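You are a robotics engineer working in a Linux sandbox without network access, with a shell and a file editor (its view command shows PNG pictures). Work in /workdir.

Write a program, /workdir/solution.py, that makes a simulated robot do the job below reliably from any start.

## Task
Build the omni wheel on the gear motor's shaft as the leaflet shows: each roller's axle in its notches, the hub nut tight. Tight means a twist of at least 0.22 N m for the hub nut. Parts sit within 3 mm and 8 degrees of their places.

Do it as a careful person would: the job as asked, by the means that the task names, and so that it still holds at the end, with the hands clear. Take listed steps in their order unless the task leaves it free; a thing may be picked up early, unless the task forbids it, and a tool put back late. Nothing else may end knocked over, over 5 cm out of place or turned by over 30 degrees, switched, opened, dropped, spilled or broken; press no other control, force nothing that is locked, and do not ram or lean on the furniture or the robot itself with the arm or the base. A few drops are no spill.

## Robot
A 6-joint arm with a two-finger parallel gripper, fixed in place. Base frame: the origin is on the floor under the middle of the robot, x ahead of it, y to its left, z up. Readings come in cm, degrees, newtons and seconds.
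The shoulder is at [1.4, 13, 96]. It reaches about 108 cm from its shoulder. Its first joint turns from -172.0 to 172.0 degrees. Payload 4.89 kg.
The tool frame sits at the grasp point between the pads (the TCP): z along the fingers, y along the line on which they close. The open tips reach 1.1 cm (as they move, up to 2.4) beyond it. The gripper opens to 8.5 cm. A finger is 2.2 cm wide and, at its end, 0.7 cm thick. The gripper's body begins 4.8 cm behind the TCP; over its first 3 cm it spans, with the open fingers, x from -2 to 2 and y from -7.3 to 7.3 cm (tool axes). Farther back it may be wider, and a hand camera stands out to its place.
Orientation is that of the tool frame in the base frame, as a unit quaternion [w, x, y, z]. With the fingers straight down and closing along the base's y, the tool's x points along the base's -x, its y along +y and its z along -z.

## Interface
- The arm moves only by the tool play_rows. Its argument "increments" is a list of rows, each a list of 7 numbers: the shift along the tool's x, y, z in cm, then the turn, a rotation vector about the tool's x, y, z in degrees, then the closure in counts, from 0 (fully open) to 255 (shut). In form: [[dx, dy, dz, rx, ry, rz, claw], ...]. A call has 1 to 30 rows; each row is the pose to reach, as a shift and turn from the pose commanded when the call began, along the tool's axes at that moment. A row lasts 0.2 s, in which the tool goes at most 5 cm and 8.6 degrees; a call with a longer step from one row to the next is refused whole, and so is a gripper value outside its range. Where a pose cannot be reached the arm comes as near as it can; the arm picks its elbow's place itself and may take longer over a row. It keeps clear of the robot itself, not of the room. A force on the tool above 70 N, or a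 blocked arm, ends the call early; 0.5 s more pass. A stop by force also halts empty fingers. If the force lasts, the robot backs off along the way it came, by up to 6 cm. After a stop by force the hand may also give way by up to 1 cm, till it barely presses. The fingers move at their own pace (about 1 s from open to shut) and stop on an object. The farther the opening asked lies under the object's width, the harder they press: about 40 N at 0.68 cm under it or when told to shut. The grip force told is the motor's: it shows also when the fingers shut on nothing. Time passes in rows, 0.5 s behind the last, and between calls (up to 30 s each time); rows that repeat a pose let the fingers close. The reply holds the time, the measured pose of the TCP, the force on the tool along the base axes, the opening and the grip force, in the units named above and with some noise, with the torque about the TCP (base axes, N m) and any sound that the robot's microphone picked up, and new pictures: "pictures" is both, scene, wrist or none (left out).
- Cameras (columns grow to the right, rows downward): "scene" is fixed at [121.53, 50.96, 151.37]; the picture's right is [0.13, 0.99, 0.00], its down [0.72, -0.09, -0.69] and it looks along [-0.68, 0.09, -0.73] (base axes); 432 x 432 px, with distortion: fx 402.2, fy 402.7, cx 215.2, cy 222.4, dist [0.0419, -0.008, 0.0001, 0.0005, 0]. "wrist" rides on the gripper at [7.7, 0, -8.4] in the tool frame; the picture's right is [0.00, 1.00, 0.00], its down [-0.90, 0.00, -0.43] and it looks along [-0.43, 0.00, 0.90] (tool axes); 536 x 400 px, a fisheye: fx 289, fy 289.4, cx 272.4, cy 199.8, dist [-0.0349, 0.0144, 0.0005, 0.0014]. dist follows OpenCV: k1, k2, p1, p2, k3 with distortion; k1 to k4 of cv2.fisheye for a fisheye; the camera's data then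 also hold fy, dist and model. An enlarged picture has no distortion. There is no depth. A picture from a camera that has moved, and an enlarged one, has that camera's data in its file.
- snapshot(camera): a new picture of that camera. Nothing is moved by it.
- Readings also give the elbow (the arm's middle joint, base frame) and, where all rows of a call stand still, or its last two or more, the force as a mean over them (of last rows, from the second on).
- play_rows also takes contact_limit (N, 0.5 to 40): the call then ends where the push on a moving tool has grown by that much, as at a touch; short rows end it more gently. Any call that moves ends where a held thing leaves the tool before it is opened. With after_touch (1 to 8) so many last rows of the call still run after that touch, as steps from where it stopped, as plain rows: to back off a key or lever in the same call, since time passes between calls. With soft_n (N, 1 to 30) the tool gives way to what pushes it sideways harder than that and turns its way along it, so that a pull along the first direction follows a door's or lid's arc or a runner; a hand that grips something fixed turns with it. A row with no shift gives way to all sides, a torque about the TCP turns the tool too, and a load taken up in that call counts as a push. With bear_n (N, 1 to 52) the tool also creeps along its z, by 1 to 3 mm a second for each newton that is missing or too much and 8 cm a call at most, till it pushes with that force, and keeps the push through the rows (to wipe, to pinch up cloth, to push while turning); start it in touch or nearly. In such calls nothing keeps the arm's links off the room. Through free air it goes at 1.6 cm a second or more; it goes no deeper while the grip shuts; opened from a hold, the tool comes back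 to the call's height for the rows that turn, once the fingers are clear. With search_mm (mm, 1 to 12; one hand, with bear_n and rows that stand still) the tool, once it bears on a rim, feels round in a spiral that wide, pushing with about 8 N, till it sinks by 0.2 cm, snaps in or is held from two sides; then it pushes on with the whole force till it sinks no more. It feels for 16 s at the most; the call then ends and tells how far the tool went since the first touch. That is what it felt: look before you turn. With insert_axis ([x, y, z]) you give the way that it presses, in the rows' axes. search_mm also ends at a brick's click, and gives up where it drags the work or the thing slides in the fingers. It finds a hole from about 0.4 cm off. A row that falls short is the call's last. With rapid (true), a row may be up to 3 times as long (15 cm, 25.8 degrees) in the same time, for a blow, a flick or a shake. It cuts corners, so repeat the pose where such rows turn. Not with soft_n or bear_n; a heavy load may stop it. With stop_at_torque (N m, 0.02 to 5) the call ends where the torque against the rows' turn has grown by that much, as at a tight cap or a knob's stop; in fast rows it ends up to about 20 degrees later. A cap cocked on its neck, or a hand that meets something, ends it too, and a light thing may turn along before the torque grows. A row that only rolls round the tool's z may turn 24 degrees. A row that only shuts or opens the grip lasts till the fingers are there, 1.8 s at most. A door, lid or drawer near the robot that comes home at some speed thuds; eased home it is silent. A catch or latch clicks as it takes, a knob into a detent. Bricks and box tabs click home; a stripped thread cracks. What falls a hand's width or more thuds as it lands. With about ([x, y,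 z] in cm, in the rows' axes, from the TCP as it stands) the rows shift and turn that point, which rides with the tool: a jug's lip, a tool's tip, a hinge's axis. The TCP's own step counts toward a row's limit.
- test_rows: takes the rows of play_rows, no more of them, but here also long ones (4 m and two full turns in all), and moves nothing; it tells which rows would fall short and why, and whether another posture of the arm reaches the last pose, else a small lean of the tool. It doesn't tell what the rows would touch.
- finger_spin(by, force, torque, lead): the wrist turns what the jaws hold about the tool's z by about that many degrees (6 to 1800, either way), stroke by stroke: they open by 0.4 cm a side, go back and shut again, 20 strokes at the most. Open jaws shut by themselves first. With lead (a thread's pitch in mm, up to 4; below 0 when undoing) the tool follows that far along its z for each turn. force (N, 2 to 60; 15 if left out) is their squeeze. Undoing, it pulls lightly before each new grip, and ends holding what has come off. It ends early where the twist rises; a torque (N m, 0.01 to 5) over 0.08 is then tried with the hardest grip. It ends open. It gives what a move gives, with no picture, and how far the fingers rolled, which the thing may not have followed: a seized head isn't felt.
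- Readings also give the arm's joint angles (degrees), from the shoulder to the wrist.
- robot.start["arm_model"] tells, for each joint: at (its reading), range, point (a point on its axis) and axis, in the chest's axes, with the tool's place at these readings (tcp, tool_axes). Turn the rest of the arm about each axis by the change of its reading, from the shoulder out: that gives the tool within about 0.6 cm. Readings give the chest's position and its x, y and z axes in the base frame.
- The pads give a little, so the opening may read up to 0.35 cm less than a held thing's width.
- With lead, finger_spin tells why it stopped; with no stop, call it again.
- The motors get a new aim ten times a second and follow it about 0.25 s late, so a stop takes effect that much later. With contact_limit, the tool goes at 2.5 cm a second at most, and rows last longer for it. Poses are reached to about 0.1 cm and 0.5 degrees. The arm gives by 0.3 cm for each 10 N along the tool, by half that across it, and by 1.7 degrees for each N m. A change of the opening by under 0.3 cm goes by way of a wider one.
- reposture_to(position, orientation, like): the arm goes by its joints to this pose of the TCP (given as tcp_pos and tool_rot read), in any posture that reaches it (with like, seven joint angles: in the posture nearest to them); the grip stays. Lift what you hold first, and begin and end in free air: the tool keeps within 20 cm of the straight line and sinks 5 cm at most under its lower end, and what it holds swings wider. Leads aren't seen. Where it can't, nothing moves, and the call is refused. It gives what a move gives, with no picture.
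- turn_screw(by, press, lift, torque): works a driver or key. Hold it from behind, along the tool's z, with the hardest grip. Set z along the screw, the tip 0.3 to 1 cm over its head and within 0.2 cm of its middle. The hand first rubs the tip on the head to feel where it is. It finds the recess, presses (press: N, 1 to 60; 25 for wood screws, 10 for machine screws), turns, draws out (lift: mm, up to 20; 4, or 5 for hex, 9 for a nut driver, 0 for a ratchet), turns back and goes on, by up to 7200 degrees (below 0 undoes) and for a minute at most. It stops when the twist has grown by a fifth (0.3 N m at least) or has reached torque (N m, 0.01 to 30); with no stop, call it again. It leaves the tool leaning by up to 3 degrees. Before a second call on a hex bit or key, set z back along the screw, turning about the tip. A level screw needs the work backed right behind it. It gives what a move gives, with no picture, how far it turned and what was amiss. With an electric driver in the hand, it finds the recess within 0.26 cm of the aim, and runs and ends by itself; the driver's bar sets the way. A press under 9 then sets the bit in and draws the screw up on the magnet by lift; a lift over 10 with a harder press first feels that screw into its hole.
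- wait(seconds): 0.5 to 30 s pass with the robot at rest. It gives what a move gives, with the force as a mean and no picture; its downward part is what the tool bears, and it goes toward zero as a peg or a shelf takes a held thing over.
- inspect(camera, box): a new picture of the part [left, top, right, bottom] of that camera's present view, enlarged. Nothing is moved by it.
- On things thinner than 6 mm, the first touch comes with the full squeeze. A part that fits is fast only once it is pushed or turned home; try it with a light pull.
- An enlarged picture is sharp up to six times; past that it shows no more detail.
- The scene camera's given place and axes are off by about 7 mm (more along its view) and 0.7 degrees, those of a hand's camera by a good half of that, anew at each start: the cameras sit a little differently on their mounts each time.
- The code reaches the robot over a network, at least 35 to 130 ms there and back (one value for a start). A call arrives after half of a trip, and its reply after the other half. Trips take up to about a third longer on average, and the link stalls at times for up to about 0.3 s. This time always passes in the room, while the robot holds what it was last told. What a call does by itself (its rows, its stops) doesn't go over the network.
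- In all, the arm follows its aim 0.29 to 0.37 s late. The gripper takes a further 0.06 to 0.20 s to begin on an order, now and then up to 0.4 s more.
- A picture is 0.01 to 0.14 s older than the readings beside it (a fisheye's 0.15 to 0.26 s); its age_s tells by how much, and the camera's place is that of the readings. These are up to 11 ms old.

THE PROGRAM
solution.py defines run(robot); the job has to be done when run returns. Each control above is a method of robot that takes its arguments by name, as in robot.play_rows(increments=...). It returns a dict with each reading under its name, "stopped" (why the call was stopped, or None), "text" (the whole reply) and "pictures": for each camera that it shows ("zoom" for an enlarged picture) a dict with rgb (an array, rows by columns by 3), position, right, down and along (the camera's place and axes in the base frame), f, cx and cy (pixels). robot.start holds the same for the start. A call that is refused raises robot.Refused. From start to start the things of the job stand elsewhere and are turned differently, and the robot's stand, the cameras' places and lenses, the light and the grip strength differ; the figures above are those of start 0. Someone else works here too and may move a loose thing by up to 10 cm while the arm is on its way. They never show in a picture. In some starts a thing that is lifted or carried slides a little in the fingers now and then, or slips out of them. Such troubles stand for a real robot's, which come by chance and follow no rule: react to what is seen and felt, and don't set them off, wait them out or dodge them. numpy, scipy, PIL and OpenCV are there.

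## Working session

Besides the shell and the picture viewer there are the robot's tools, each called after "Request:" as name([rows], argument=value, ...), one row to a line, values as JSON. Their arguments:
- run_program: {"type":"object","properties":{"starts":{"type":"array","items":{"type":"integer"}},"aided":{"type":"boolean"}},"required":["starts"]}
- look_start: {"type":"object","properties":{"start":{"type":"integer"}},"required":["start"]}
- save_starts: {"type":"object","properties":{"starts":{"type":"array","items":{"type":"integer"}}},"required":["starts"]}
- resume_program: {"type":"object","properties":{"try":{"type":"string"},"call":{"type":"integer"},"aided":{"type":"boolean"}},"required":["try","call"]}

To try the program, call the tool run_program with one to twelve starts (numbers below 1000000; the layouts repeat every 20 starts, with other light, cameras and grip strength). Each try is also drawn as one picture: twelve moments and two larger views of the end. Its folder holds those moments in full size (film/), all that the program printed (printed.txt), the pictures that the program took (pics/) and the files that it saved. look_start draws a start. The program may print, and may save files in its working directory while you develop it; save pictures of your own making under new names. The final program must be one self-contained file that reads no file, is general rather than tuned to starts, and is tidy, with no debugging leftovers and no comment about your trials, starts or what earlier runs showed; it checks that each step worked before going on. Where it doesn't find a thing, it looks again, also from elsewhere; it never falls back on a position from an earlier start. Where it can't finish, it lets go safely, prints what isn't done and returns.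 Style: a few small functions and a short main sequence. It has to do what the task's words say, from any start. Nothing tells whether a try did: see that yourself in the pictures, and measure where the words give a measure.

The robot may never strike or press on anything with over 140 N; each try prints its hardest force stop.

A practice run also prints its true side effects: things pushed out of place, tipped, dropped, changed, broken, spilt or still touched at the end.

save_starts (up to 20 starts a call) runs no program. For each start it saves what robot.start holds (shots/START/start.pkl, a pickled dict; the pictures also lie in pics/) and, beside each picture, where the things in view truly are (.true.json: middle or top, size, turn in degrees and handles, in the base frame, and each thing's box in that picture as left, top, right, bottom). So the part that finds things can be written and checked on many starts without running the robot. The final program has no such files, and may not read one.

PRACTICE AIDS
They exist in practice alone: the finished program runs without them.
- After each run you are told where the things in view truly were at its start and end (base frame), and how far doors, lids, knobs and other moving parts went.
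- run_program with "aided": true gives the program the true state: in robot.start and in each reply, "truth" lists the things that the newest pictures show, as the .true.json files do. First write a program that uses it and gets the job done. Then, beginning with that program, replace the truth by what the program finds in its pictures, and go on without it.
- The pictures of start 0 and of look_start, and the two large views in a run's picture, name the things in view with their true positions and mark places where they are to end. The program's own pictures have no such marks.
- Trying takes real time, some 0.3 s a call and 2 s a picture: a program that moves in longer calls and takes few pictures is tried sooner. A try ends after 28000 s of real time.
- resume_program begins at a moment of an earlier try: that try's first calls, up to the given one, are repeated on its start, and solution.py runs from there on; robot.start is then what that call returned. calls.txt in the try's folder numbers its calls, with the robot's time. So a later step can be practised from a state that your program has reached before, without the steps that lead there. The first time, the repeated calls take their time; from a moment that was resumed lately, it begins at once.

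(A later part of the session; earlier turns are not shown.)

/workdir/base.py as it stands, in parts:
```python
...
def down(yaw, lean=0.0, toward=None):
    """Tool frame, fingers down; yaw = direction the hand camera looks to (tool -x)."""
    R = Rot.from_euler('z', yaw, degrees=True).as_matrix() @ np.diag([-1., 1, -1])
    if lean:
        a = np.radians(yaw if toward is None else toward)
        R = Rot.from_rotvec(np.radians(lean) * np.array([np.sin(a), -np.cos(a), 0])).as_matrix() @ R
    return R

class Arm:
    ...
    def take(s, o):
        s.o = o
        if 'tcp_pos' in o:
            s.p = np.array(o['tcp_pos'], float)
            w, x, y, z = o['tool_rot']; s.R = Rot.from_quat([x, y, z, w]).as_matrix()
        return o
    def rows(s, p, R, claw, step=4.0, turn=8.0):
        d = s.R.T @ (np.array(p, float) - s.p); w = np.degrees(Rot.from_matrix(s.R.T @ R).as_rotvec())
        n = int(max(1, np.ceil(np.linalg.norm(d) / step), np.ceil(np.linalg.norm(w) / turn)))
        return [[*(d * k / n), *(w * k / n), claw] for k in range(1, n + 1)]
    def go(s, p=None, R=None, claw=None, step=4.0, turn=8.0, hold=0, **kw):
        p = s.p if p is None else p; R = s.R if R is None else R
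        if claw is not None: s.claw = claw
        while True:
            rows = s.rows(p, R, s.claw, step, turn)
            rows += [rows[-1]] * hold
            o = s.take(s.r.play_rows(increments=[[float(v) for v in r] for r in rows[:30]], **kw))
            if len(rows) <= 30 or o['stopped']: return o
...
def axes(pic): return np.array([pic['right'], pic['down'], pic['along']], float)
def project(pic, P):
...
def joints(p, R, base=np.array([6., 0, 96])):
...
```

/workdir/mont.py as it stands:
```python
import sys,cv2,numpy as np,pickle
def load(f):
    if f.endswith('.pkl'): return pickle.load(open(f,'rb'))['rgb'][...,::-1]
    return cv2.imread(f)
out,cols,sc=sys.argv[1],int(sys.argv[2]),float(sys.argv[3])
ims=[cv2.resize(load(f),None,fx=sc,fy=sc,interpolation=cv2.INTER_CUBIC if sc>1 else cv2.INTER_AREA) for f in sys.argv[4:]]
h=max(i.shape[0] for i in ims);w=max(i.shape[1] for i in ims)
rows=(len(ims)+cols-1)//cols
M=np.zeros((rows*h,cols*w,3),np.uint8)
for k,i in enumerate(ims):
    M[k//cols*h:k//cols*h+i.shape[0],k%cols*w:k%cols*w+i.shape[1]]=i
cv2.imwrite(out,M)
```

```bash
cd /workdir; cat > eng.py <<'EOF'
from base import *
from scipy.optimize import least_squares
def rot(v): return cv2.Rodrigues(np.asarray(v, float))[0]
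def fixed(pic, c):
    A0 = axes(pic); u, _, vt = np.linalg.svd(A0); A0 = u @ vt; A = rot(c[:3]) @ A0
    d = dict(pic); d.update(position=pic['position'] + A0.T @ c[3:6], right=A[0], down=A[1], along=A[2])
    if len(c) > 6: d['f'] = pic['f'] * (1 + c[6])
    return d
def ramp(x, a, b): return np.clip((x - a) / (b - a), 0, 1)
def likeness(w, kind):
    s = w.sum(-1) + 0.03; r, g, b = (w[..., 0] + .01) / s, (w[..., 1] + .01) / s, (w[..., 2] + .01) / s
    if kind == 'blue': return ramp(b - r, 0.10, 0.28)
    if kind == 'red': return ramp(r - g, 0.20, 0.38)
    if kind == 'yellow': return ramp(g - b, 0.15, 0.27) * ramp(g, .3, .35)
    if kind == 'dark': return ramp(s / 3, 0.55, 0.35) * ramp(np.abs(r - b), .25, .15)
def trace(pic, w, kind, P, T, reach):
    uv = project(pic, P); t = project(pic, P + 0.01 * T) - uv
    n = np.stack([-t[:, 1], t[:, 0]], 1); n /= np.linalg.norm(n, axis=1, keepdims=True) + 1e-12
    k = 4; s = np.arange(-reach - k, reach + k + 1)
    xy = (uv[:, None] + n[:, None] * s[None, :, None]).astype(np.float32)
    prof = cv2.remap(w, xy[..., 0], xy[..., 1], cv2.INTER_LINEAR, borderMode=cv2.BORDER_REPLICATE)
    L = likeness(prof, kind); c = np.cumsum(np.pad(L, ((0, 0), (1, 0))), 1)
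    i = np.arange(k, len(s) - k)
    step = (c[:, i] - c[:, i - k] - c[:, i + k + 1] + c[:, i + 1]) / k
    j = np.argmax(step - 0.15 * np.abs(s[i]) / reach, 1); rows = np.arange(len(P))
    ok = step[rows, j] > 0.55
    win = prof[rows[:, None], (j + k)[:, None] + np.arange(-k, k + 1)]
    a, b = win[:, 0], win[:, -1]; d = a - b
    mix = np.clip(((win - b[:, None]) * d[:, None]).sum(-1) / ((d * d).sum(-1)[:, None] + 1e-6), 0, 1)
    g = np.maximum(-np.diff(mix, axis=1), 0) ** 2
    off = s[j + k] + (g * (np.arange(2 * k) - k + .5)).sum(1) / (g.sum(1) + 1e-9)
    hit = uv + n * off[:, None]; h, wd = w.shape[:2]
    ok &= (hit[:, 0] > k) & (hit[:, 1] > k) & (hit[:, 0] < wd - 1 - k) & (hit[:, 1] < h - 1 - k)
    return hit, n, ok
def prism(poly, z0, z1, cam, counts, skip=None):
    P, T = [], []
    for i, (a, b) in enumerate(zip(poly, np.roll(poly, -1, 0))):
        m = counts[i % len(counts)]
        if not m: continue
        f = (np.arange(m) + 1) / (m + 1); t = (b - a) / np.linalg.norm(b - a)
        p = a + f[:, None] * (b - a)
        P.append(p); T.append(np.tile(t, (m, 1)))
    P = np.vstack(P); T = np.vstack(T)
    facing = ((cam[:2] - P) * np.stack([T[:, 1], -T[:, 0]], 1)).sum(1) > 0
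    return np.c_[P, np.where(facing, z0, z1)], np.c_[T, T[:, 0] * 0]
def star(half):
    half = np.asarray(half); arm = np.vstack([half * [1, -1], half[::-1]])
    return np.vstack([arm @ rot([0, 0, k * np.pi / 3])[:2, :2].T for k in range(6)])
def white_of(pic, C, rad=9):
    a = np.arange(0, 6.28, .05); uv = project(pic, np.array([C[0], C[1], 74]) + rad * np.c_[np.cos(a), np.sin(a), a * 0]).astype(np.float32)
    return np.median(cv2.remap(pic['rgb'], uv[None, :, 0], uv[None, :, 1], 1, borderMode=cv2.BORDER_REPLICATE)[0], 0)
def norm(pic, white):
    w = pic['rgb'].astype(np.float32) / white.astype(np.float32); s = w[::4, ::4].reshape(-1, 3); m = s.mean(1)
    tab = (np.ptp(s, axis=1) < 0.06 * m) & (m > .45)
    return w / (np.median(m[tab]) if tab.sum() > 100 else 1)
def ortho(pic, w, C, half, z, res):
    g = np.arange(-half, half, res); X, Y = np.meshgrid(C[0] + g, C[1] - g)
    uv = project(pic, np.dstack([X, Y, X * 0 + z])).astype(np.float32)
    return cv2.remap(w, uv[..., 0], uv[..., 1], cv2.INTER_LINEAR)
EOF
cat > cal1.py <<'EOF'
from eng import *
import sys
np.set_printoptions(precision=3,suppress=True,linewidth=200)
HUB0=np.array([2.55,.4, 5.43,.4, 7.04,1.32, 7.25,.55, 1.3])
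COV0=np.array([2.55,.4, 5.43,.4, 7.04,1.25, 7.2,.55, .4])
def shape(s,cam): return prism(star(s[:8].reshape(4,2)),0,s[8],cam,[8,4,2,3,2,4,8,7])
def run(st,freeshape=True,nc=6):
    D=f'runs/004_start{st}/'; T=pickle.load(open(D+'truth.pk','rb')); L=lambda n:pickle.load(open(D+n+'.pkl','rb'))
    H=T['notched hub'][0]; C=T['hub cover'][0]
    white=white_of(L('survey0'),H['centre'])
    views=[(L(f'hub{k}'),0) for k in range(7)]+[(L(f'cover{k}'),1) for k in range(3)]
    W=[norm(p,white) for p,_ in views]
    x=np.r_[H['centre'][:2],74,np.radians(H['yaw']+30),C['centre'][:2],np.radians(C['yaw']+30),HUB0,COV0,np.zeros(nc)]
    def parts(x,o): return (np.r_[x[0:3]],rot([0,0,x[3]]),x[7:16]) if o==0 else (np.r_[x[4:6],x[2]],rot([0,0,x[6]]),x[16:25])
    for it,reach in enumerate((30,15,8,4,3,3)):
        obs=[]
        for (p,o),w in zip(views,W):
            c=fixed(p,x[25:]); t,R,s=parts(x,o); cam=R.T@(c['position']-t); P,Tn=shape(s,cam)
            hit,n,ok=trace(c,w,('blue','yellow')[o],P@R.T+t,Tn@R.T,reach); obs.append((cam,hit,n,ok))
        free=np.ones(len(x),bool); free[7:25]=freeshape and it>=2
        def res(y,split=False):
            xx=x.copy(); xx[free]=y; out=[]
            for (p,o),(cam,hit,n,ok) in zip(views,obs):
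                t,R,s=parts(xx,o); P,_=shape(s,cam); out.append((((project(fixed(p,xx[25:]),P@R.T+t)-hit)*n).sum(1))[ok])
            return out if split else np.concatenate(out)
        r=least_squares(res,x[free],loss='cauchy',f_scale=max(.5,reach/5),x_scale='jac',max_nfev=15); x[free]=r.x
    print(st,'hub',x[:3],np.degrees(x[3])-30,H['centre'],H['yaw'],'cover',x[4:6],np.degrees(x[6])-30,C['centre'],C['yaw'])
    print('  hubshape',x[7:16],'\n  covshape',x[16:25],'\n  cal',np.degrees(x[25:28]),x[28:])
    print('  ',[(len(v),round(float(np.median(np.abs(v))),2)) for v in res(r.x,True)])
    pickle.dump(dict(x=x,white=white),open(D+'cal.pk','wb'))
    return x,views,W
if __name__=='__main__':
  for st in (0,11,6,13): run(st)
EOF
time python3 cal1.py
```

```text
0 hub [36.95  71.102 73.972] -127.57735185709326 [37.0, 71.1, 75.5] -128.0 cover [72.701 74.749] -103.23819268981677 [72.7, 74.7, 74.9] -103.0
  hubshape [2.55 0.4  5.43 0.4  7.04 1.32 7.25 0.55 1.3 ] 
  covshape [2.55 0.4  5.43 0.4  7.04 1.25 7.2  0.55 0.4 ] 
  cal [ 0.495 -0.09  -0.003] [-0.429  0.066 -0.07 ]
   [(184, 0.63), (177, 0.94), (182, 0.46), (169, 0.68), (184, 0.62), (181, 0.97), (168, 0.62), (179, 0.74), (185, 0.41), (185, 0.59)]
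11 hub [32.412 62.725 73.956] 92.00266951808428 [32.4, 62.7, 75.5] 92.0 cover [68.847 63.206] -63.837752920214626 [68.8, 63.1, 74.9] -64.0
  hubshape [2.55 0.4  5.43 0.4  7.04 1.32 7.25 0.55 1.3 ] 
  covshape [2.55 0.4  5.43 0.4  7.04 1.25 7.2  0.55 0.4 ] 
  cal [ 0.557 -0.331  0.425] [ 0.125 -0.217  0.781]
   [(176, 0.69), (168, 0.99), (182, 0.7), (155, 0.91), (181, 0.64), (180, 0.97), (171, 0.79), (183, 0.68), (185, 0.67), (163, 0.62)]
6 hub [69.118 28.469 73.948] 86.86963462774148 [69.1, 28.5, 75.5] 86.0 cover [97.209  0.614] -176.09925081186387 [97.2, 0.6, 74.9] -177.0
  hubshape [2.55 0.4  5.43 0.4  7.04 1.32 7.25 0.55 1.3 ] 
  covshape [2.55 0.4  5.43 0.4  7.04 1.25 7.2  0.55 0.4 ] 
  cal [ 0.556 -0.121  0.694] [-0.261 -0.449 -0.295]
   [(183, 0.65), (190, 0.66), (182, 0.58), (164, 0.68), (182, 0.71), (186, 1.15), (173, 1.05), (182, 0.68), (185, 0.41), (161, 0.77)]
13 hub [ 72.444 -38.173  73.962] 93.12748005158754 [72.4, -38.2, 75.5] 93.0 cover [ 45.929 -73.449] 50.06135468363179 [45.9, -73.4, 74.9] 50.0
  hubshape [2.55 0.4  5.43 0.4  7.04 1.32 7.25 0.55 1.3 ] 
  covshape [2.55 0.4  5.43 0.4  7.04 1.25 7.2  0.55 0.4 ] 
  cal [ 0.813 -0.049 -0.074] [-0.026 -0.341  0.107]
   [(181, 0.66), (169, 0.76), (181, 0.65), (171, 0.83), (183, 0.72), (170, 0.9), (173, 0.78), (182, 1.04), (183, 0.5), (149, 0.7)]
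real	0m17.068s
user	0m22.316s
sys	0m0.171s
```

```bash
cd /workdir; cat >> eng.py <<'EOF'
def solve(res, x, x0, sig, scale, steps=3):
    """robust Gauss-Newton with a prior x0 +- sig"""
    x = x.copy(); free = np.flatnonzero(sig > 0)
    for _ in range(steps):
        r = res(x); J = np.stack([(res(x + 1e-5 * np.eye(len(x))[i]) - r) / 1e-5 for i in free], 1)
        wt = 1 / (1 + (r / scale) ** 2) / scale ** 2 * (np.abs(J).max(1) < 1e4)
        H = J.T @ (J * wt[:, None]) + np.diag(sig[free] ** -2.)
        x[free] -= np.linalg.solve(H, J.T @ (wt * r) + (x - x0)[free] / sig[free] ** 2)
    return x, np.sqrt(np.diag(np.linalg.inv(H)))
EOF
python3 - <<'EOF'
s=open('/workdir/cal1.py').read()
s=s.replace("""        free=np.ones(len(x),bool); free[7:25]=freeshape and it>=2
""","""        sig=np.ones(len(x)); sig[7:25]=0.1*(freeshape and it>=2)
""").replace("xx=x.copy(); xx[free]=y; out=[]","xx=y; out=[]").replace("r=least_squares(res,x[free],loss='cauchy',f_scale=max(.5,reach/5),x_scale='jac',max_nfev=15); x[free]=r.x","x,sd=solve(res,x,x.copy(),sig,max(.5,reach/5))").replace("res(r.x,True)","res(x,True)").replace("(30,15,8,4,3,3)","(30,15,8,4,4,3,3,3)").replace("x[28:])","x[28:],'sd',np.degrees(sd[-6:-3]),sd[-3:])")
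open('/workdir/cal1.py','w').write(s)
EOF
export OMP_NUM_THREADS=1; time python3 cal1.py
```

```text
0 hub [36.957 71.106 74.001] -127.44141229826084 [37.0, 71.1, 75.5] -128.0 cover [72.695 74.725] -103.10955519359693 [72.7, 74.7, 74.9] -103.0
  hubshape [2.867 0.408 5.332 0.408 6.982 1.344 7.201 0.586 1.174] 
  covshape [2.87  0.406 5.516 0.406 6.936 1.225 7.125 0.574 0.453] 
  cal [ 0.316 -0.164  0.121] [-0.447  0.113  0.126] sd [0.025 0.037 0.059] [0.014 0.013 0.037]
   [(227, 0.28), (222, 0.59), (228, 0.21), (197, 0.21), (228, 0.27), (224, 0.33), (199, 0.36), (214, 0.37), (228, 0.39), (228, 0.14)]
11 hub [32.415 62.727 74.311] 91.68015806219977 [32.4, 62.7, 75.5] 92.0 cover [68.837 63.176] -64.14469753809782 [68.8, 63.1, 74.9] -64.0
  hubshape [2.894 0.417 5.38  0.416 7.038 1.378 7.265 0.589 0.841] 
  covshape [2.902 0.416 5.536 0.415 6.992 1.255 7.19  0.591 0.138] 
  cal [ 0.224 -0.241  0.156] [ 0.135 -0.06   0.778] sd [0.027 0.035 0.065] [0.013 0.013 0.037]
   [(222, 0.22), (211, 0.19), (228, 0.16), (180, 0.41), (227, 0.23), (222, 0.22), (196, 0.44), (228, 0.3), (228, 0.14), (204, 0.16)]
6 hub [69.123 28.472 73.978] 86.53671025254982 [69.1, 28.5, 75.5] 86.0 cover [97.183  0.602] -176.4190064529044 [97.2, 0.6, 74.9] -177.0
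  hubshape [2.872 0.406 5.353 0.406 6.993 1.355 7.21  0.588 1.175] 
  covshape [2.87  0.392 5.497 0.39  6.933 1.213 7.117 0.581 0.523] 
  cal [ 0.355 -0.043  0.38 ] [-0.251 -0.38  -0.142] sd [0.027 0.042 0.064] [0.016 0.013 0.038]
   [(227, 0.32), (221, 0.26), (228, 0.42), (193, 0.35), (228, 0.33), (209, 0.71), (201, 0.32), (224, 0.51), (228, 0.31), (197, 0.4)]
13 hub [ 72.448 -38.179  74.009] 92.85833239534291 [72.4, -38.2, 75.5] 93.0 cover [ 45.902 -73.432] 49.80255780138893 [45.9, -73.4, 74.9] 50.0
  hubshape [2.888 0.413 5.37  0.411 7.035 1.352 7.253 0.591 1.168] 
  covshape [2.882 0.396 5.532 0.388 6.963 1.211 7.149 0.582 0.559] 
  cal [ 0.585 -0.015 -0.333] [-0.035 -0.227  0.115] sd [0.026 0.038 0.061] [0.015 0.012 0.035]
   [(225, 0.43), (209, 0.34), (228, 0.22), (193, 0.26), (228, 0.29), (202, 0.29), (201, 0.35), (224, 0.66), (228, 0.46), (192, 0.48)]
real	0m34.288s
user	0m34.101s
sys	0m0.147s
```

```bash
cd /workdir; cat > ov.py <<'EOF'
from cal1 import *
ims=[]
for st,n,o in ((11,'hub3',0),(0,'hub1',0),(11,'cover0',1)):
    D=f'runs/004_start{st}/'; c=pickle.load(open(D+'cal.pk','rb')); x=c['x']; p=pickle.load(open(D+n+'.pkl','rb')); w=norm(p,c['white'])
    t,R,s=(np.r_[x[0:3]],rot([0,0,x[3]]),x[7:16]) if o==0 else (np.r_[x[4:6],x[2]],rot([0,0,x[6]]),x[16:25])
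    q=fixed(p,x[25:]); P,Tn=shape(s,R.T@(q['position']-t)); hit,nn,ok=trace(q,w,('blue','yellow')[o],P@R.T+t,Tn@R.T,4)
    im=cv2.resize(p['rgb'][...,::-1],None,fx=2,fy=2,interpolation=cv2.INTER_CUBIC).copy()
    for u,h,k in zip(project(q,P@R.T+t),hit,ok):
        cv2.circle(im,tuple(np.round(u*2+.5).astype(int)),1,(255,255,255),-1)
        if k: cv2.circle(im,tuple(np.round(h*2+.5).astype(int)),1,(0,0,255),-1)
    ims.append(im[100:800,200:800])
cv2.imwrite('v/a.png',np.hstack(ims))
EOF
python3 ov.py
```

```text
(no output)
```

View /workdir/v/a.png

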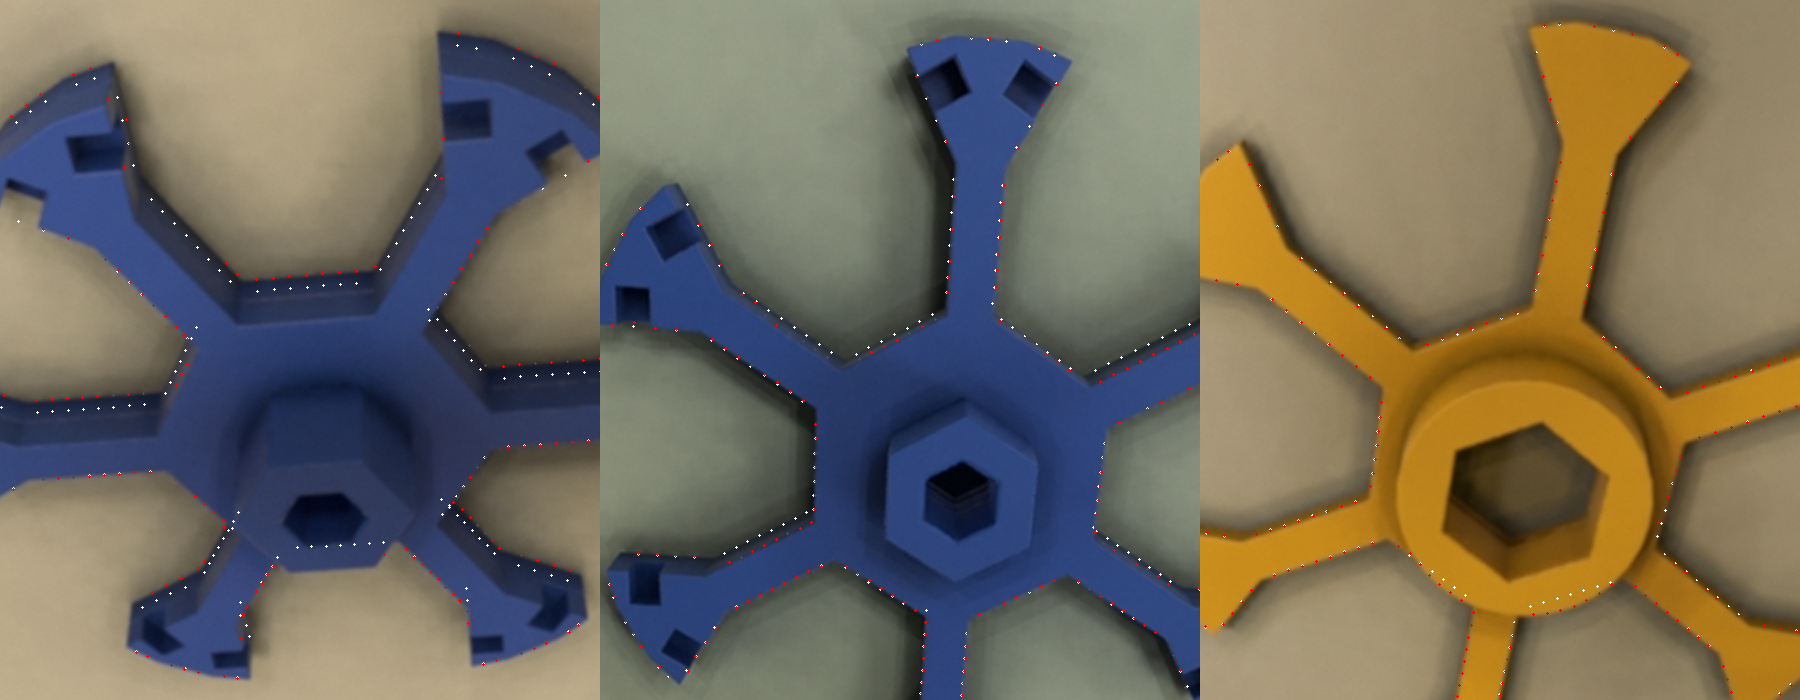

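```bash
cd /workdir; python3 - <<'EOF'
s=open('/workdir/eng.py').read()
s=s.replace("""    a, b = win[:, 0], win[:, -1]; d = a - b
    mix = np.clip(((win - b[:, None]) * d[:, None]).sum(-1) / ((d * d).sum(-1)[:, None] + 1e-6), 0, 1)
""","""    mix = win @ np.float32(TINT[kind])
""").replace("def trace(","TINT = dict(blue=(-1, 0, 1), red=(1, -1.3, 0), yellow=(.5, .5, -1), dark=(-.3, -.4, -.3))\ndef trace(")
s+='''
def lid(poly, z, cam, counts, lim=0.05):
    P, T = prism(poly, z, z, cam, counts)
    v = cam - P; return P, T, (v[:, 0] * T[:, 1] - v[:, 1] * T[:, 0]) / np.linalg.norm(v, axis=1) < lim
'''
open('/workdir/eng.py','w').write(s)
s=open('/workdir/cal1.py').read()
s=s.replace("def shape(s,cam): return prism(star(s[:8].reshape(4,2)),0,s[8],cam,[8,4,2,3,2,4,8,7])","def shape(s,cam): return lid(star(s[:8].reshape(4,2)),s[8],cam,[8,4,2,3,2,4,8,7])")
s=s.replace("P,Tn=shape(s,cam)","P,Tn,vis=shape(s,cam)").replace("obs.append((cam,hit,n,ok))","obs.append((cam,hit,n,ok&vis))").replace("P,_=shape(s,cam)","P=shape(s,cam)[0]")
s=s.replace("HUB0=np.array([2.55,.4, 5.43,.4, 7.04,1.32, 7.25,.55, 1.3])","HUB0=np.array([2.88,.4, 5.36,.4, 7.0,1.35, 7.22,.59, 1.2])").replace("COV0=np.array([2.55,.4, 5.43,.4, 7.04,1.25, 7.2,.55, .4])","COV0=np.array([2.88,.4, 5.52,.4, 6.95,1.22, 7.14,.58, .5])")
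s=s.replace("sig[7:25]=0.1*(freeshape and it>=2)","sig[7:25]=0.1*(freeshape and it>=2); sig[15]=0").replace("(30,15,8,4,4,3,3,3)","(30,15,8,4,3,3)")
s=s.replace("views=[(L(f'hub{k}'),0) for k in range(7)]+[(L(f'cover{k}'),1) for k in range(3)]","views=[(L(f'hub{k}'),0) for k in range(7)]+[(L(f'cover{k}'),1) for k in range(3)]+[(L(f'survey{k}'),o) for k in range(3) for o in (0,1)]")
s=s.replace("trace(c,w,('blue','yellow')[o],P@R.T+t,Tn@R.T,reach)","trace(c,w,('blue','yellow')[o],P@R.T+t,Tn@R.T,reach if 'dist' not in p else max(2,reach//4))")
open('/workdir/cal1.py','w').write(s)
EOF
export OMP_NUM_THREADS=1; time python3 cal1.py
```

```text
0 hub [36.96  71.104 73.954] -127.47838280970213 [37.0, 71.1, 75.5] -128.0 cover [72.693 74.711] -103.1350319353054 [72.7, 74.7, 74.9] -103.0
  hubshape [2.875 0.419 5.336 0.42  6.995 1.36  7.218 0.593 1.2  ] 
  covshape [2.875 0.419 5.492 0.419 6.941 1.255 7.137 0.579 0.49 ] 
  cal [ 0.376 -0.429 -0.   ] [-0.57   0.097  0.087] sd [0.015 0.015 0.02 ] [0.006 0.008 0.019]
   [(141, 0.17), (158, 0.38), (196, 0.11), (108, 0.34), (164, 0.14), (158, 0.2), (109, 0.7), (134, 0.14), (140, 0.26), (188, 0.1), (121, 0.17), (22, 0.13), (127, 0.14), (90, 0.19), (124, 0.15), (116, 0.15)]
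11 hub [32.416 62.73  73.915] 91.87988952950023 [32.4, 62.7, 75.5] 92.0 cover [68.837 63.18 ] -63.92595075517247 [68.8, 63.1, 74.9] -64.0
  hubshape [2.879 0.425 5.333 0.426 6.997 1.365 7.224 0.596 1.2  ] 
  covshape [2.877 0.419 5.495 0.42  6.946 1.254 7.141 0.581 0.515] 
  cal [ 0.147 -0.437  0.311] [ 0.068 -0.06   0.944] sd [0.015 0.015 0.02 ] [0.006 0.007 0.019]
   [(158, 0.15), (141, 0.09), (164, 0.11), (105, 0.35), (180, 0.15), (158, 0.19), (125, 0.22), (135, 0.15), (158, 0.15), (151, 0.13), (143, 0.16), (23, 0.11), (143, 0.14), (65, 0.27), (74, 0.15), (94, 0.15)]
6 hub [69.128 28.473 73.917] 86.45043514155844 [69.1, 28.5, 75.5] 86.0 cover [97.181  0.598] -176.5076599298561 [97.2, 0.6, 74.9] -177.0
  hubshape [2.872 0.419 5.328 0.422 6.981 1.366 7.208 0.594 1.2  ] 
  covshape [2.866 0.418 5.482 0.417 6.927 1.252 7.123 0.576 0.532] 
  cal [ 0.211 -0.286  0.238] [-0.37  -0.322 -0.095] sd [0.015 0.015 0.018] [0.007 0.007 0.018]
   [(142, 0.24), (158, 0.3), (180, 0.22), (106, 0.36), (180, 0.13), (138, 0.8), (122, 0.32), (122, 0.26), (142, 0.15), (157, 0.1), (119, 0.11), (54, 0.42), (119, 0.16), (108, 0.14), (97, 0.12), (109, 0.09)]
13 hub [ 72.452 -38.18   73.94 ] 93.09998039781424 [72.4, -38.2, 75.5] 93.0 cover [ 45.895 -73.431] 50.04123439784661 [45.9, -73.4, 74.9] 50.0
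  hubshape [2.88  0.424 5.331 0.422 6.999 1.367 7.225 0.598 1.2  ] 
  covshape [2.868 0.416 5.479 0.413 6.928 1.247 7.119 0.586 0.578] 
  cal [ 0.458 -0.418 -0.193] [-0.197 -0.192  0.242] sd [0.015 0.014 0.015] [0.006 0.008 0.018]
   [(141, 0.56), (158, 0.23), (180, 0.1), (110, 0.36), (180, 0.19), (141, 0.09), (123, 0.32), (112, 0.37), (135, 0.24), (146, 0.34), (120, 0.27), (66, 0.46), (123, 0.13), (104, 0.11), (116, 0.14), (105, 0.2)]
real	0m33.601s
user	0m33.322s
sys	0m0.195s
```

```bash
cd /workdir; cat > cal2.py <<'EOF'
from eng import *
import sys
np.set_printoptions(precision=3,suppress=True,linewidth=200)
HUB0=np.array([2.876,.42, 5.332,.422, 6.993,1.364, 7.219,.595, 1.2])
COV0=np.array([2.872,.418, 5.487,.418, 6.935,1.252, 7.13,.58, .52])
def shape(s,cam): return lid(star(s[:8].reshape(4,2)),s[8],cam,[8,4,2,3,2,4,8,7])
def fx(p,c):
    q=fixed(p,c[:6]); q['f']=p['f']*(1+c[6]); 
    if 'fy' in p: q['fy']=p['fy']*(1+c[6]); q['cx']=p['cx']+c[7]; q['cy']=p['cy']+c[8]
    else: q['cx']=p['cx']+c[9]; q['cy']=p['cy']+c[10]
    return q
def run(st,extra):
    D=f'runs/004_start{st}/'; L=lambda n:pickle.load(open(D+n+'.pkl','rb')); c=pickle.load(open(D+'cal.pk','rb')); x=c['x']; white=c['white']
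    names=[(f'hub{k}',0) for k in range(7)]+[(f'cover{k}',1) for k in range(3)]+[(f'survey{k}',o) for k in range(3) for o in (0,1)]
    views=[(L(n),o) for n,o in names]
    W=[norm(p,white) for p,_ in views]
    x=np.r_[x[:7],x[25:],np.zeros(5)]
    def parts(x,o): return (np.r_[x[0:3]],rot([0,0,x[3]]),HUB0) if o==0 else (np.r_[x[4:6],x[2]],rot([0,0,x[6]]),COV0)
    for it in range(2):
        obs=[]
        for (p,o),w in zip(views,W):
            c=fx(p,x[7:]); t,R,s=parts(x,o); cam=R.T@(c['position']-t); P,Tn,vis=shape(s,cam)
            hit,n,ok=trace(c,w,('blue','yellow')[o],P@R.T+t,Tn@R.T,3); ok&=vis; obs.append((P[ok],hit[ok],n[ok]))
        sig=np.ones(len(x)); sig[13:]=extra
        def res(y,split=False):
            out=[]
            for (p,o),(P,hit,n) in zip(views,obs):
                t,R,s=parts(y,o); out.append(((project(fx(p,y[7:]),P@R.T+t)-hit)*n).sum(1))
            return out if split else np.concatenate(out)
        x,sd=solve(res,x,x.copy(),sig,.5,4)
    print(st,'hub',x[:3],np.degrees(x[3])-30,'cal',np.degrees(x[7:10]),x[10:13],'f%',x[13]*100,x[14:],'rms',np.median(np.abs(res(x))))
    for (nm,_),(p,o),(P,hit,n) in zip(names,views,obs):
        if 'survey' in nm or not verbose: continue
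        t,R,s=parts(x,o); c=fx(p,x[7:])
        f=lambda y:((project(c,P@(rot([0,0,y[3]])@R).T+t+y[:3])-hit)*n).sum(1)
        y,_=solve(f,np.zeros(4),np.zeros(4),np.ones(4),.4,4)
        print('    ',nm,(y[:3]*10).round(2),np.degrees(y[3]).round(2),np.median(np.abs(f(y))).round(2))
for extra,verbose in (([0,0,0,0,0],0),([.1,5,5,0,0],0),([.1,5,5,5,5],1)):
  for st in (0,11,6,13): run(st,extra)
EOF
export OMP_NUM_THREADS=1; time python3 cal2.py
```

```text
0 hub [36.961 71.104 73.942] -127.47457684906746 cal [ 0.383 -0.433  0.002] [-0.571  0.093  0.094] f% 0.0 [0. 0. 0. 0.] rms 0.16967379504272312
11 hub [32.415 62.73  73.92 ] 91.88840500070296 cal [ 0.155 -0.44   0.316] [ 0.067 -0.066  0.959] f% 0.0 [0. 0. 0. 0.] rms 0.16196521280184908
6 hub [69.128 28.472 73.921] 86.44712006352532 cal [ 0.216 -0.284  0.233] [-0.37  -0.319 -0.126] f% 0.0 [0. 0. 0. 0.] rms 0.18386655985652178
13 hub [ 72.452 -38.179  73.945] 93.10002330921631 cal [ 0.453 -0.433 -0.199] [-0.204 -0.194  0.258] f% 0.0 [0. 0. 0. 0.] rms 0.21370241880146665
0 hub [36.959 71.106 73.938] -127.47473760835942 cal [ 0.157 -0.225  0.073] [-0.478  0.188  0.126] f% -0.059233041018238744 [-0.589 -0.673  0.     0.   ] rms 0.164809646505059
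11 hub [32.415 62.729 73.926] 91.87798173868914 cal [ 0.136 -0.338  0.336] [ 0.11  -0.057  0.949] f% 0.03612870280927881 [-0.347 -0.037  0.     0.   ] rms 0.15387488539434366
6 hub [69.127 28.47  73.928] 86.42191211366149 cal [ 0.236 -0.118  0.252] [-0.298 -0.324 -0.142] f% 0.03406129747010873 [-0.488  0.101  0.     0.   ] rms 0.18196338483832264
13 hub [ 72.449 -38.181  73.958] 93.05897158611506 cal [ 0.453 -0.166 -0.167] [-0.088 -0.189  0.243] f% 0.016008370763196077 [-0.847  0.062  0.     0.   ] rms 0.19678326816570268
0 hub [36.959 71.106 73.937] -127.4654561200571 cal [ 0.131 -0.209  0.074] [-0.494  0.148  0.146] f% -0.09980953055199783 [-0.766 -1.03  -0.619 -1.336] rms 0.16115585605825972
     hub0 [ 0.12  0.03 -0.04] -0.0 0.09
     hub1 [-0.12 -0.18 -0.07] -0.04 0.08
     hub2 [-0.01  0.01  0.04] -0.01 0.07
     hub3 [ 0.09  0.23 -0.02] -0.02 0.08
     hub4 [-0.04 -0.06 -0.16] 0.02 0.07
     hub5 [0.01 0.07 0.05] 0.02 0.07
     hub6 [-0.14  0.13  0.06] -0.02 0.07
     cover0 [ 0.04 -0.03 -0.11] -0.03 0.08
     cover1 [-0.13 -0.05  0.01] -0.01 0.07
     cover2 [0.07 0.07 0.  ] 0.04 0.06
11 hub [32.416 62.73  73.928] 91.8658547708177 cal [ 0.175 -0.344  0.33 ] [ 0.12  -0.018  0.922] f% 0.09842325012390876 [-0.246  0.382  0.356  1.449] rms 0.15979373650315992
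     hub0 [0.03 0.03 0.07] -0.02 0.07
     hub1 [-0.    0.02 -0.09] 0.03 0.08
     hub2 [-0.02  0.02 -0.07] -0.0 0.11
     hub3 [-0.15  0.03 -0.01] 0.04 0.12
     hub4 [ 0.06 -0.03 -0.16] -0.02 0.14
     hub5 [-0.05  0.01 -0.17] 0.01 0.1
     hub6 [ 0.07 -0.14 -0.07] -0.01 0.09
     cover0 [-0.12 -0.03  0.27] 0.01 0.08
     cover1 [-0.04 -0.03 -0.04] 0.02 0.08
     cover2 [ 0.08 -0.02  0.07] -0.01 0.11
6 hub [69.128 28.468 73.937] 86.4113110811173 cal [ 0.304 -0.088  0.26 ] [-0.279 -0.234 -0.198] f% 0.14398275127750956 [-0.512  0.929  0.154  3.022] rms 0.1738437140399704
     hub0 [ 0.02 -0.08 -0.11] -0.01 0.08
     hub1 [-0.14  0.23 -0.27] -0.02 0.09
     hub2 [ 0.03 -0.06 -0.15] -0.03 0.08
     hub3 [ 0.03 -0.21  0.27] -0.03 0.12
     hub4 [ 0.05 -0.02  0.08] 0.04 0.09
     hub5 [-0.18  0.38 -0.14] 0.05 0.08
     hub6 [ 0.05 -0.1  -0.32] -0.04 0.07
     cover0 [-0.15  0.11  0.44] 0.03 0.1
     cover1 [-0.01 -0.09  0.04] -0.0 0.1
     cover2 [-0.02  0.03 -0.05] -0.02 0.08
13 hub [ 72.447 -38.183  73.967] 93.05115018570416 cal [ 0.532 -0.088 -0.168] [-0.11  -0.101  0.181] f% 0.15075391815123573 [-1.335  0.935 -1.499  3.124] rms 0.1870949975563093
     hub0 [-0.09 -0.15 -0.02] -0.02 0.08
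     hub1 [-0.13  0.12  0.09] -0.05 0.12
     hub2 [ 0.02  0.01 -0.06] -0.01 0.11
     hub3 [-0.13  0.09  0.18] 0.02 0.13
     hub4 [ 0.07 -0.06  0.1 ] 0.04 0.09
     hub5 [ 0.07 -0.03  0.02] 0.04 0.11
     hub6 [-0.06  0.03 -0.13] -0.04 0.09
     cover0 [-0.25  0.16  0.89] 0.03 0.12
     cover1 [-0.   -0.03 -0.23] -0.02 0.11
     cover2 [ 0.11  0.09 -0.07] -0.03 0.09
real	0m7.206s
user	0m6.754s
sys	0m0.392s
```

```bash
cd /workdir
cat > e4.py <<'EOF'
np.set_printoptions(precision=3,suppress=True,linewidth=200)
def run(robot):
    a = Arm(robot)
    H = np.array([t for t in robot.start['truth'] if t['name']=='notched hub'][0]['centre'])
    az = joints(H, down(0))[0]
    def err(p,R,tag): print(tag, (a.p-p).round(2), np.degrees(Rot.from_matrix(a.R@R.T).as_rotvec()).round(2), a.o['ft_force'], a.o['time_s'])
    for dy,off in ((0,[0,0,18]),(70,[3,-2,18])):
        p=H+off; R=down(az+dy)
        a.go(p,R); err(p,R,'arrive')
        a.take(robot.wait(seconds=0.5)); err(p,R,'wait')
        a.take(robot.wait(seconds=1)); err(p,R,'wait')
        for k in range(4): a.go(p,R); err(p,R,'corr')
        for k in range(4):
            p=p-[0,0,1]; a.go(p,R,step=.3); err(p,R,'down')
        for k in range(4):
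            p=p+[0.03,0,0]; a.take(robot.play_rows(increments=[[*(a.R.T@[.03,0,0]),0,0,0,0]])); err(p,R,'x+.03')
        for k in range(4):
            p=p-[0.03,0,0]; a.take(robot.play_rows(increments=[[*(a.R.T@[-.03,0,0]),0,0,0,0]])); err(p,R,'x-.03')
        for k in range(3):
            p=p-[0,0,1]; a.take(robot.play_rows(increments=[[0,0,z,0,0,0,0] for z in (.25,.5,.75,1)],contact_limit=3)); err(p,R,'down open')
    for c in (50,100,130,150,170,190,220,255,0):
        a.go(claw=c); print(c,a.o['width'],a.o['grip_force'],a.o['time_s'])
    o=robot.inspect(camera='scene',box=[0,0,432,432])
    print(robot.test_rows(increments=[[-40,0,0,0,0,0,0]])['text'])
    print(a.o['text'])
EOF
cat base.py e4.py > solution.py
```

```text
(no output)
```

Request:
run_program(starts=[6,13], aided=true)

```text
start 6: the program ran to its end; ended at 71 s after 55 calls; force stops 0; side effects: none; picture: runs/005_start6/film.png
truly, at the start (base frame, cm): notched hub middle [69.1, 28.5, 75.5], turned 86.0 degrees; hub cover middle [97.2, 0.6, 74.9], turned -177.0 degrees; roller middle [52.0, 23.9, 75.3], turned -49.0 degrees; roller middle [76.6, 10.3, 75.9], turned -60.0 degrees; roller middle [52.1, 19.9, 75.3], turned -29.0 degrees; roller middle [61.1, 9.7, 76.2], turned -81.0 degrees; roller middle [79.4, 2.8, 75.5], turned 134.0 degrees; roller middle [88.9, -13.2, 75.3], turned -57.0 degrees; hub nut middle [91.5, 15.5, 74.8], turned 102.0 degrees
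truly, at the end (base frame, cm): notched hub middle [69.1, 28.5, 75.5], turned 86.0 degrees; hub cover middle [97.2, 0.6, 74.9], turned -177.0 degrees; roller middle [52.0, 23.9, 75.3], turned -49.0 degrees; roller middle [76.6, 10.3, 75.9], turned -60.0 degrees; roller middle [52.1, 19.9, 75.3], turned -29.0 degrees; roller middle [61.1, 9.7, 76.2], turned -81.0 degrees; roller middle [79.4, 2.8, 75.5], turned 134.0 degrees; hub nut middle [91.5, 15.5, 74.8], turned 102.0 degrees; laser scanner middle [61.7, 41.2, 75.9], turned -45.0 degrees; thumb nut middle [54.7, 35.6, 74.8], turned -135.0 degrees; roller board middle [69.5, 5.1, 74.5], turned -45.0 degrees; thumb nut middle [50.4, 31.3, 74.8], turned -135.0 degrees; thumb nut middle [46.2, 27.1, 74.8], turned -135.0 degrees; leaflet middle [100.9, 37.2, 87.3], turned -43.0 degrees; stop cap middle [44.0, 37.7, 75.2], turned -45.0 degrees; top deck middle [49.9, 51.6, 76.7], turned -45.0 degrees
.1] 26.0
down open [0.06 0.02 0.07] [ 0.33  0.15 -0.05] [-0.1, -0.3, 0.5] 27.6
down open [0.   0.06 0.02] [ 0.33  0.15 -0.05] [-1.1, -0.1, -0.2] 29.2
arrive [ 0.1   0.11 -0.02] [-0.16  0.01 -0.12] [0.3, -0.5, -0.5] 31.8
wait [ 0.1   0.11 -0.03] [-0.16  0.01 -0.28] [-0.6, -1.2, 0.0] 32.9
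wait [ 0.1   0.11 -0.03] [-0.16  0.01 -0.28] [-0.3, 0.4, 0.2] 34.5
corr [-0.01 -0.05  0.07] [-0.09 -0.08  0.2 ] [0.0, -0.2, 0.7] 35.5
corr [-0.01 -0.05  0.07] [-0.16  0.01  0.2 ] [-0.9, -1.0, -0.1] 36.5
corr [-0.06  0.08 -0.15] [ 0.11  0.4  -0.28] [-0.9, -0.7, 0.1] 37.5
corr [0.06 0.01 0.08] [ 0.31 -0.18  0.2 ] [0.2, -0.9, 1.2] 38.4
down [ 0.   -0.04  0.08] [-0.16  0.01  0.2 ] [-0.3, 0.4, 0.0] 40.0
down [ 0.   -0.04 -0.12] [-0.16  0.01 -0.28] [-0.3, 0.1, -0.4] 41.6
down [ 0.03  0.12 -0.02] [-0.16  0.01 -0.28] [-0.5, -0.4, 0.2] 42.9
down [-0.04 -0.08  0.08] [ 0.15 -0.17  0.2 ] [-0.7, 0.8, 0.0] 44.5
x+.03 [-0.08 -0.07  0.08] [ 0.15 -0.17  0.2 ] [-0.2, -0.3, 1.1] 45.5
x+.03 [-0.11 -0.07  0.08] [ 0.15 -0.17  0.2 ] [-0.5, 0.3, 0.1] 46.4
x+.03 [ 0.   -0.08  0.06] [ 0.15 -0.17  0.2 ] [0.3, 0.1, -0.2] 47.5
x+.03 [-0.06 -0.09  0.08] [ 0.15 -0.17  0.2 ] [0.6, 1.1, -0.2] 48.4
x-.03 [-0.07 -0.16  0.09] [ 0.15 -0.17  0.2 ] [-0.1, 0.0, 0.5] 49.4
x-.03 [-0.04 -0.15  0.09] [ 0.15 -0.17  0.2 ] [-0.1, -0.6, -0.3] 50.4
x-.03 [-0.08 -0.09  0.11] [ 0.15 -0.17  0.2 ] [-0.1, -0.2, -0.2] 51.4
x-.03 [-0.05 -0.09  0.11] [ 0.15 -0.17  0.2 ] [0.4, 0.4, 0.8] 52.3
down open [-0.08 -0.08  0.2 ] [ 0.15 -0.17  0.2 ] [-0.6, 0.1, 0.4] 53.9
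down open [-0.12 -0.15  0.02] [ 0.15 -0.17  0.2 ] [0.4, 0.3, 0.6] 55.5
down open [-0.09 -0.02  0.05] [ 0.15 -0.17  0.2 ] [0.1, -0.2, 0.7] 57.0
50 6.84 0.0 58.4
100 5.23 0.0 59.8
130 4.23 0.1 61.2
150 3.53 0.1 62.6
170 2.82 0.0 63.8
190 2.13 0.0 65.6
220 1.11 0.0 67.0
255 0.0 22.2 68.3
0 8.5 0.1 70.5
would fall short: row 1 (row 1: joint 3 at its end (1 is at the shoulder); short by 7.0 cm and 0.0 degrees; no clear posture reaches the last pose from here; it does with the tool turned by [19.0, -23.0, 0.0] degrees about the base axes)
time_s: 70.5
tcp_pos: [72.01, 26.49, 86.55]
tool_rot: [0.002, -0.665, 0.747, 0.0]
ft_force: [-0.1, 1.0, 0.0]
mean force: [-0.15, -0.07, 0.09]
wrist_torque: [0.0, 0.03, -0.05]
width: 8.5
grip_force: 0.1
joint angles: [10.9, 37.0, 0.0, 82.3, 119.5, 89.9, -72.4]
elbow: [30.79, 5.54, 129.96]
joints allow a turn about the tool's z of: [240.0, -100.0]
chest position: [-0.01, 0.0, 95.99]
chest axes: [[1.0, 0.0, 0.0], [0.0, 1.0, 0.0], [0.0, 0.0, 1.0]]

start 13: the program ran to its end; ended at 63 s after 55 calls; force stops 0; side effects: none; picture: runs/005_start13/film.png
truly, at the start (base frame, cm): notched hub middle [72.4, -38.2, 75.5], turned 93.0 degrees; hub cover middle [45.9, -73.4, 74.9], turned 50.0 degrees; roller middle [54.2, -47.9, 75.9], turned 93.0 degrees; roller middle [55.7, -24.6, 75.3], turned -18.0 degrees; roller middle [51.5, -26.8, 75.3], turned -90.0 degrees; roller middle [52.4, -58.6, 75.3], turned -98.0 degrees; roller middle [60.2, -54.9, 75.9], turned 158.0 degrees; roller middle [43.6, -49.9, 76.1], turned 49.0 degrees; hub nut middle [32.1, -69.1, 74.8], turned -20.0 degrees; thumb nut middle [73.0, -14.4, 74.8], turned 135.0 degrees; roller board middle [52.1, -35.8, 74.5], turned -135.0 degrees
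truly, at the end (base frame, cm): notched hub middle [72.4, -38.2, 75.5], turned 93.0 degrees; hub cover middle [45.9, -73.4, 74.9], turned 50.0 degrees; roller middle [54.2, -47.9, 75.9], turned 93.0 degrees; roller middle [55.7, -24.6, 75.3], turned -18.0 degrees; roller middle [51.5, -26.8, 75.3], turned -90.0 degrees; roller middle [52.4, -58.6, 75.3], turned -98.0 degrees; roller middle [60.2, -54.9, 75.9], turned 158.0 degrees; roller middle [43.6, -49.9, 76.1], turned 49.0 degrees; hub nut middle [32.1, -69.1, 74.8], turned -20.0 degrees; laser scanner middle [87.2, -29.9, 75.9], turned -135.0 degrees; thumb nut middle [77.3, -18.6, 74.8], turned 135.0 degrees; roller board middle [52.1, -35.8, 74.5], turned -135.0 degrees; thumb nut middle [73.0, -14.4, 74.8], turned 135.0 degrees; leaflet middle [81.9, -71.5, 87.3], turned -121.0 degrees; top deck middle [97.6, -18.1, 76.7], turned -135.0 degrees; stereo camera middle [79.8, -6.9, 75.3], turned -135.0 degrees
 [-0.2, -0.6, 0.1] 21.4
down open [-0.1   0.09 -0.12] [ 0.11 -0.04  0.  ] [-0.3, -0.3, 0.4] 22.9
down open [-0.07  0.1  -0.04] [ 0.11 -0.04  0.  ] [-0.5, -0.5, 0.0] 24.3
down open [-0.04  0.08 -0.02] [ 0.07 -0.15  0.  ] [0.4, 0.0, 0.0] 25.8
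arrive [-0.01  0.16  0.08] [-0.25  0.05  0.26] [-0.3, 0.6, -0.5] 28.2
wait [-0.01  0.17  0.09] [-0.25  0.05  0.  ] [0.1, 0.2, 0.3] 29.3
wait [-0.01  0.16  0.08] [-0.25  0.05  0.  ] [-0.6, 0.7, 0.1] 30.8
corr [-0.04  0.02 -0.15] [-0.25  0.05  0.  ] [-0.2, 0.2, 0.1] 31.7
corr [-0.04  0.05 -0.01] [0.47 0.01 0.  ] [0.1, 0.3, -0.4] 32.5
corr [0.07 0.02 0.  ] [-0.25  0.05  0.  ] [-0.7, -0.5, 0.6] 33.4
corr [ 0.05 -0.14  0.01] [ 0.09 -0.33  0.  ] [-0.5, -0.5, 0.1] 34.2
down [-0.08  0.01  0.05] [-0.25  0.05  0.  ] [-0.4, -0.4, -0.6] 35.7
down [ 0.15 -0.07  0.  ] [0.13 0.39 0.  ] [-0.2, 0.4, 0.0] 37.1
down [-0.15 -0.02 -0.02] [ 0.06 -0.22  0.  ] [0.1, -0.3, 0.4] 38.6
down [0.03 0.04 0.07] [ 0.06 -0.22  0.  ] [0.1, 0.4, 0.4] 40.0
x+.03 [ 0.    0.06 -0.03] [ 0.06 -0.22  0.  ] [0.3, -0.3, 0.7] 40.9
x+.03 [-0.03  0.06 -0.03] [ 0.06 -0.22  0.  ] [-0.2, 0.9, 0.1] 41.7
x+.03 [-0.06  0.06 -0.03] [ 0.06 -0.22  0.  ] [0.1, 0.1, -0.2] 42.6
x+.03 [-0.04  0.   -0.05] [ 0.06 -0.22  0.  ] [0.6, 0.6, 0.1] 43.4
x-.03 [-0.01  0.   -0.05] [ 0.06 -0.22  0.  ] [0.0, -0.9, 0.7] 44.3
x-.03 [-0.04 -0.08 -0.12] [ 0.06 -0.22  0.  ] [1.0, -1.1, -0.9] 45.1
x-.03 [-0.07 -0.02  0.  ] [ 0.06 -0.22  0.  ] [0.8, -0.3, -0.6] 46.0
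x-.03 [-0.05 -0.02 -0.01] [ 0.06 -0.22  0.  ] [-0.1, 0.3, 0.3] 46.8
down open [-0.1   0.05 -0.07] [ 0.06 -0.22  0.  ] [0.4, -0.6, 0.0] 48.2
down open [-0.06  0.03 -0.04] [ 0.06 -0.22  0.  ] [0.1, 0.2, -1.0] 49.7
down open [ 0.   -0.02 -0.04] [ 0.06 -0.22  0.  ] [0.0, -0.7, -1.2] 51.1
50 6.85 0.1 52.4
100 5.25 0.1 53.8
130 4.21 0.0 54.8
150 3.49 0.1 55.9
170 2.81 0.1 56.9
190 2.18 0.1 58.4
220 1.13 0.1 59.4
255 0.0 31.9 60.6
0 8.53 0.1 62.7
would fall short: row 1 (row 1: joint 3 at its end (1 is at the shoulder); short by 20.6 cm and 0.0 degrees; no clear posture reaches the last pose from here)
time_s: 62.7
tcp_pos: [75.39, -40.22, 86.46]
tool_rot: [0.002, -0.259, 0.966, 0.0]
ft_force: [0.7, 0.3, -0.4]
mean force: [-0.13, 0.06, -0.07]
wrist_torque: [0.0, 0.04, 0.0]
width: 8.53
grip_force: 0.1
joint angles: [-39.8, 49.1, 0.0, 60.6, 109.8, 89.8, -69.8]
elbow: [31.14, -20.05, 123.8]
joints allow a turn about the tool's z of: [240.0, -100.0]
chest position: [-0.0, -0.0, 96.0]
chest axes: [[1.0, 0.0, 0.0], [0.0, 1.0, 0.0], [0.0, 0.0, 1.0]]
```

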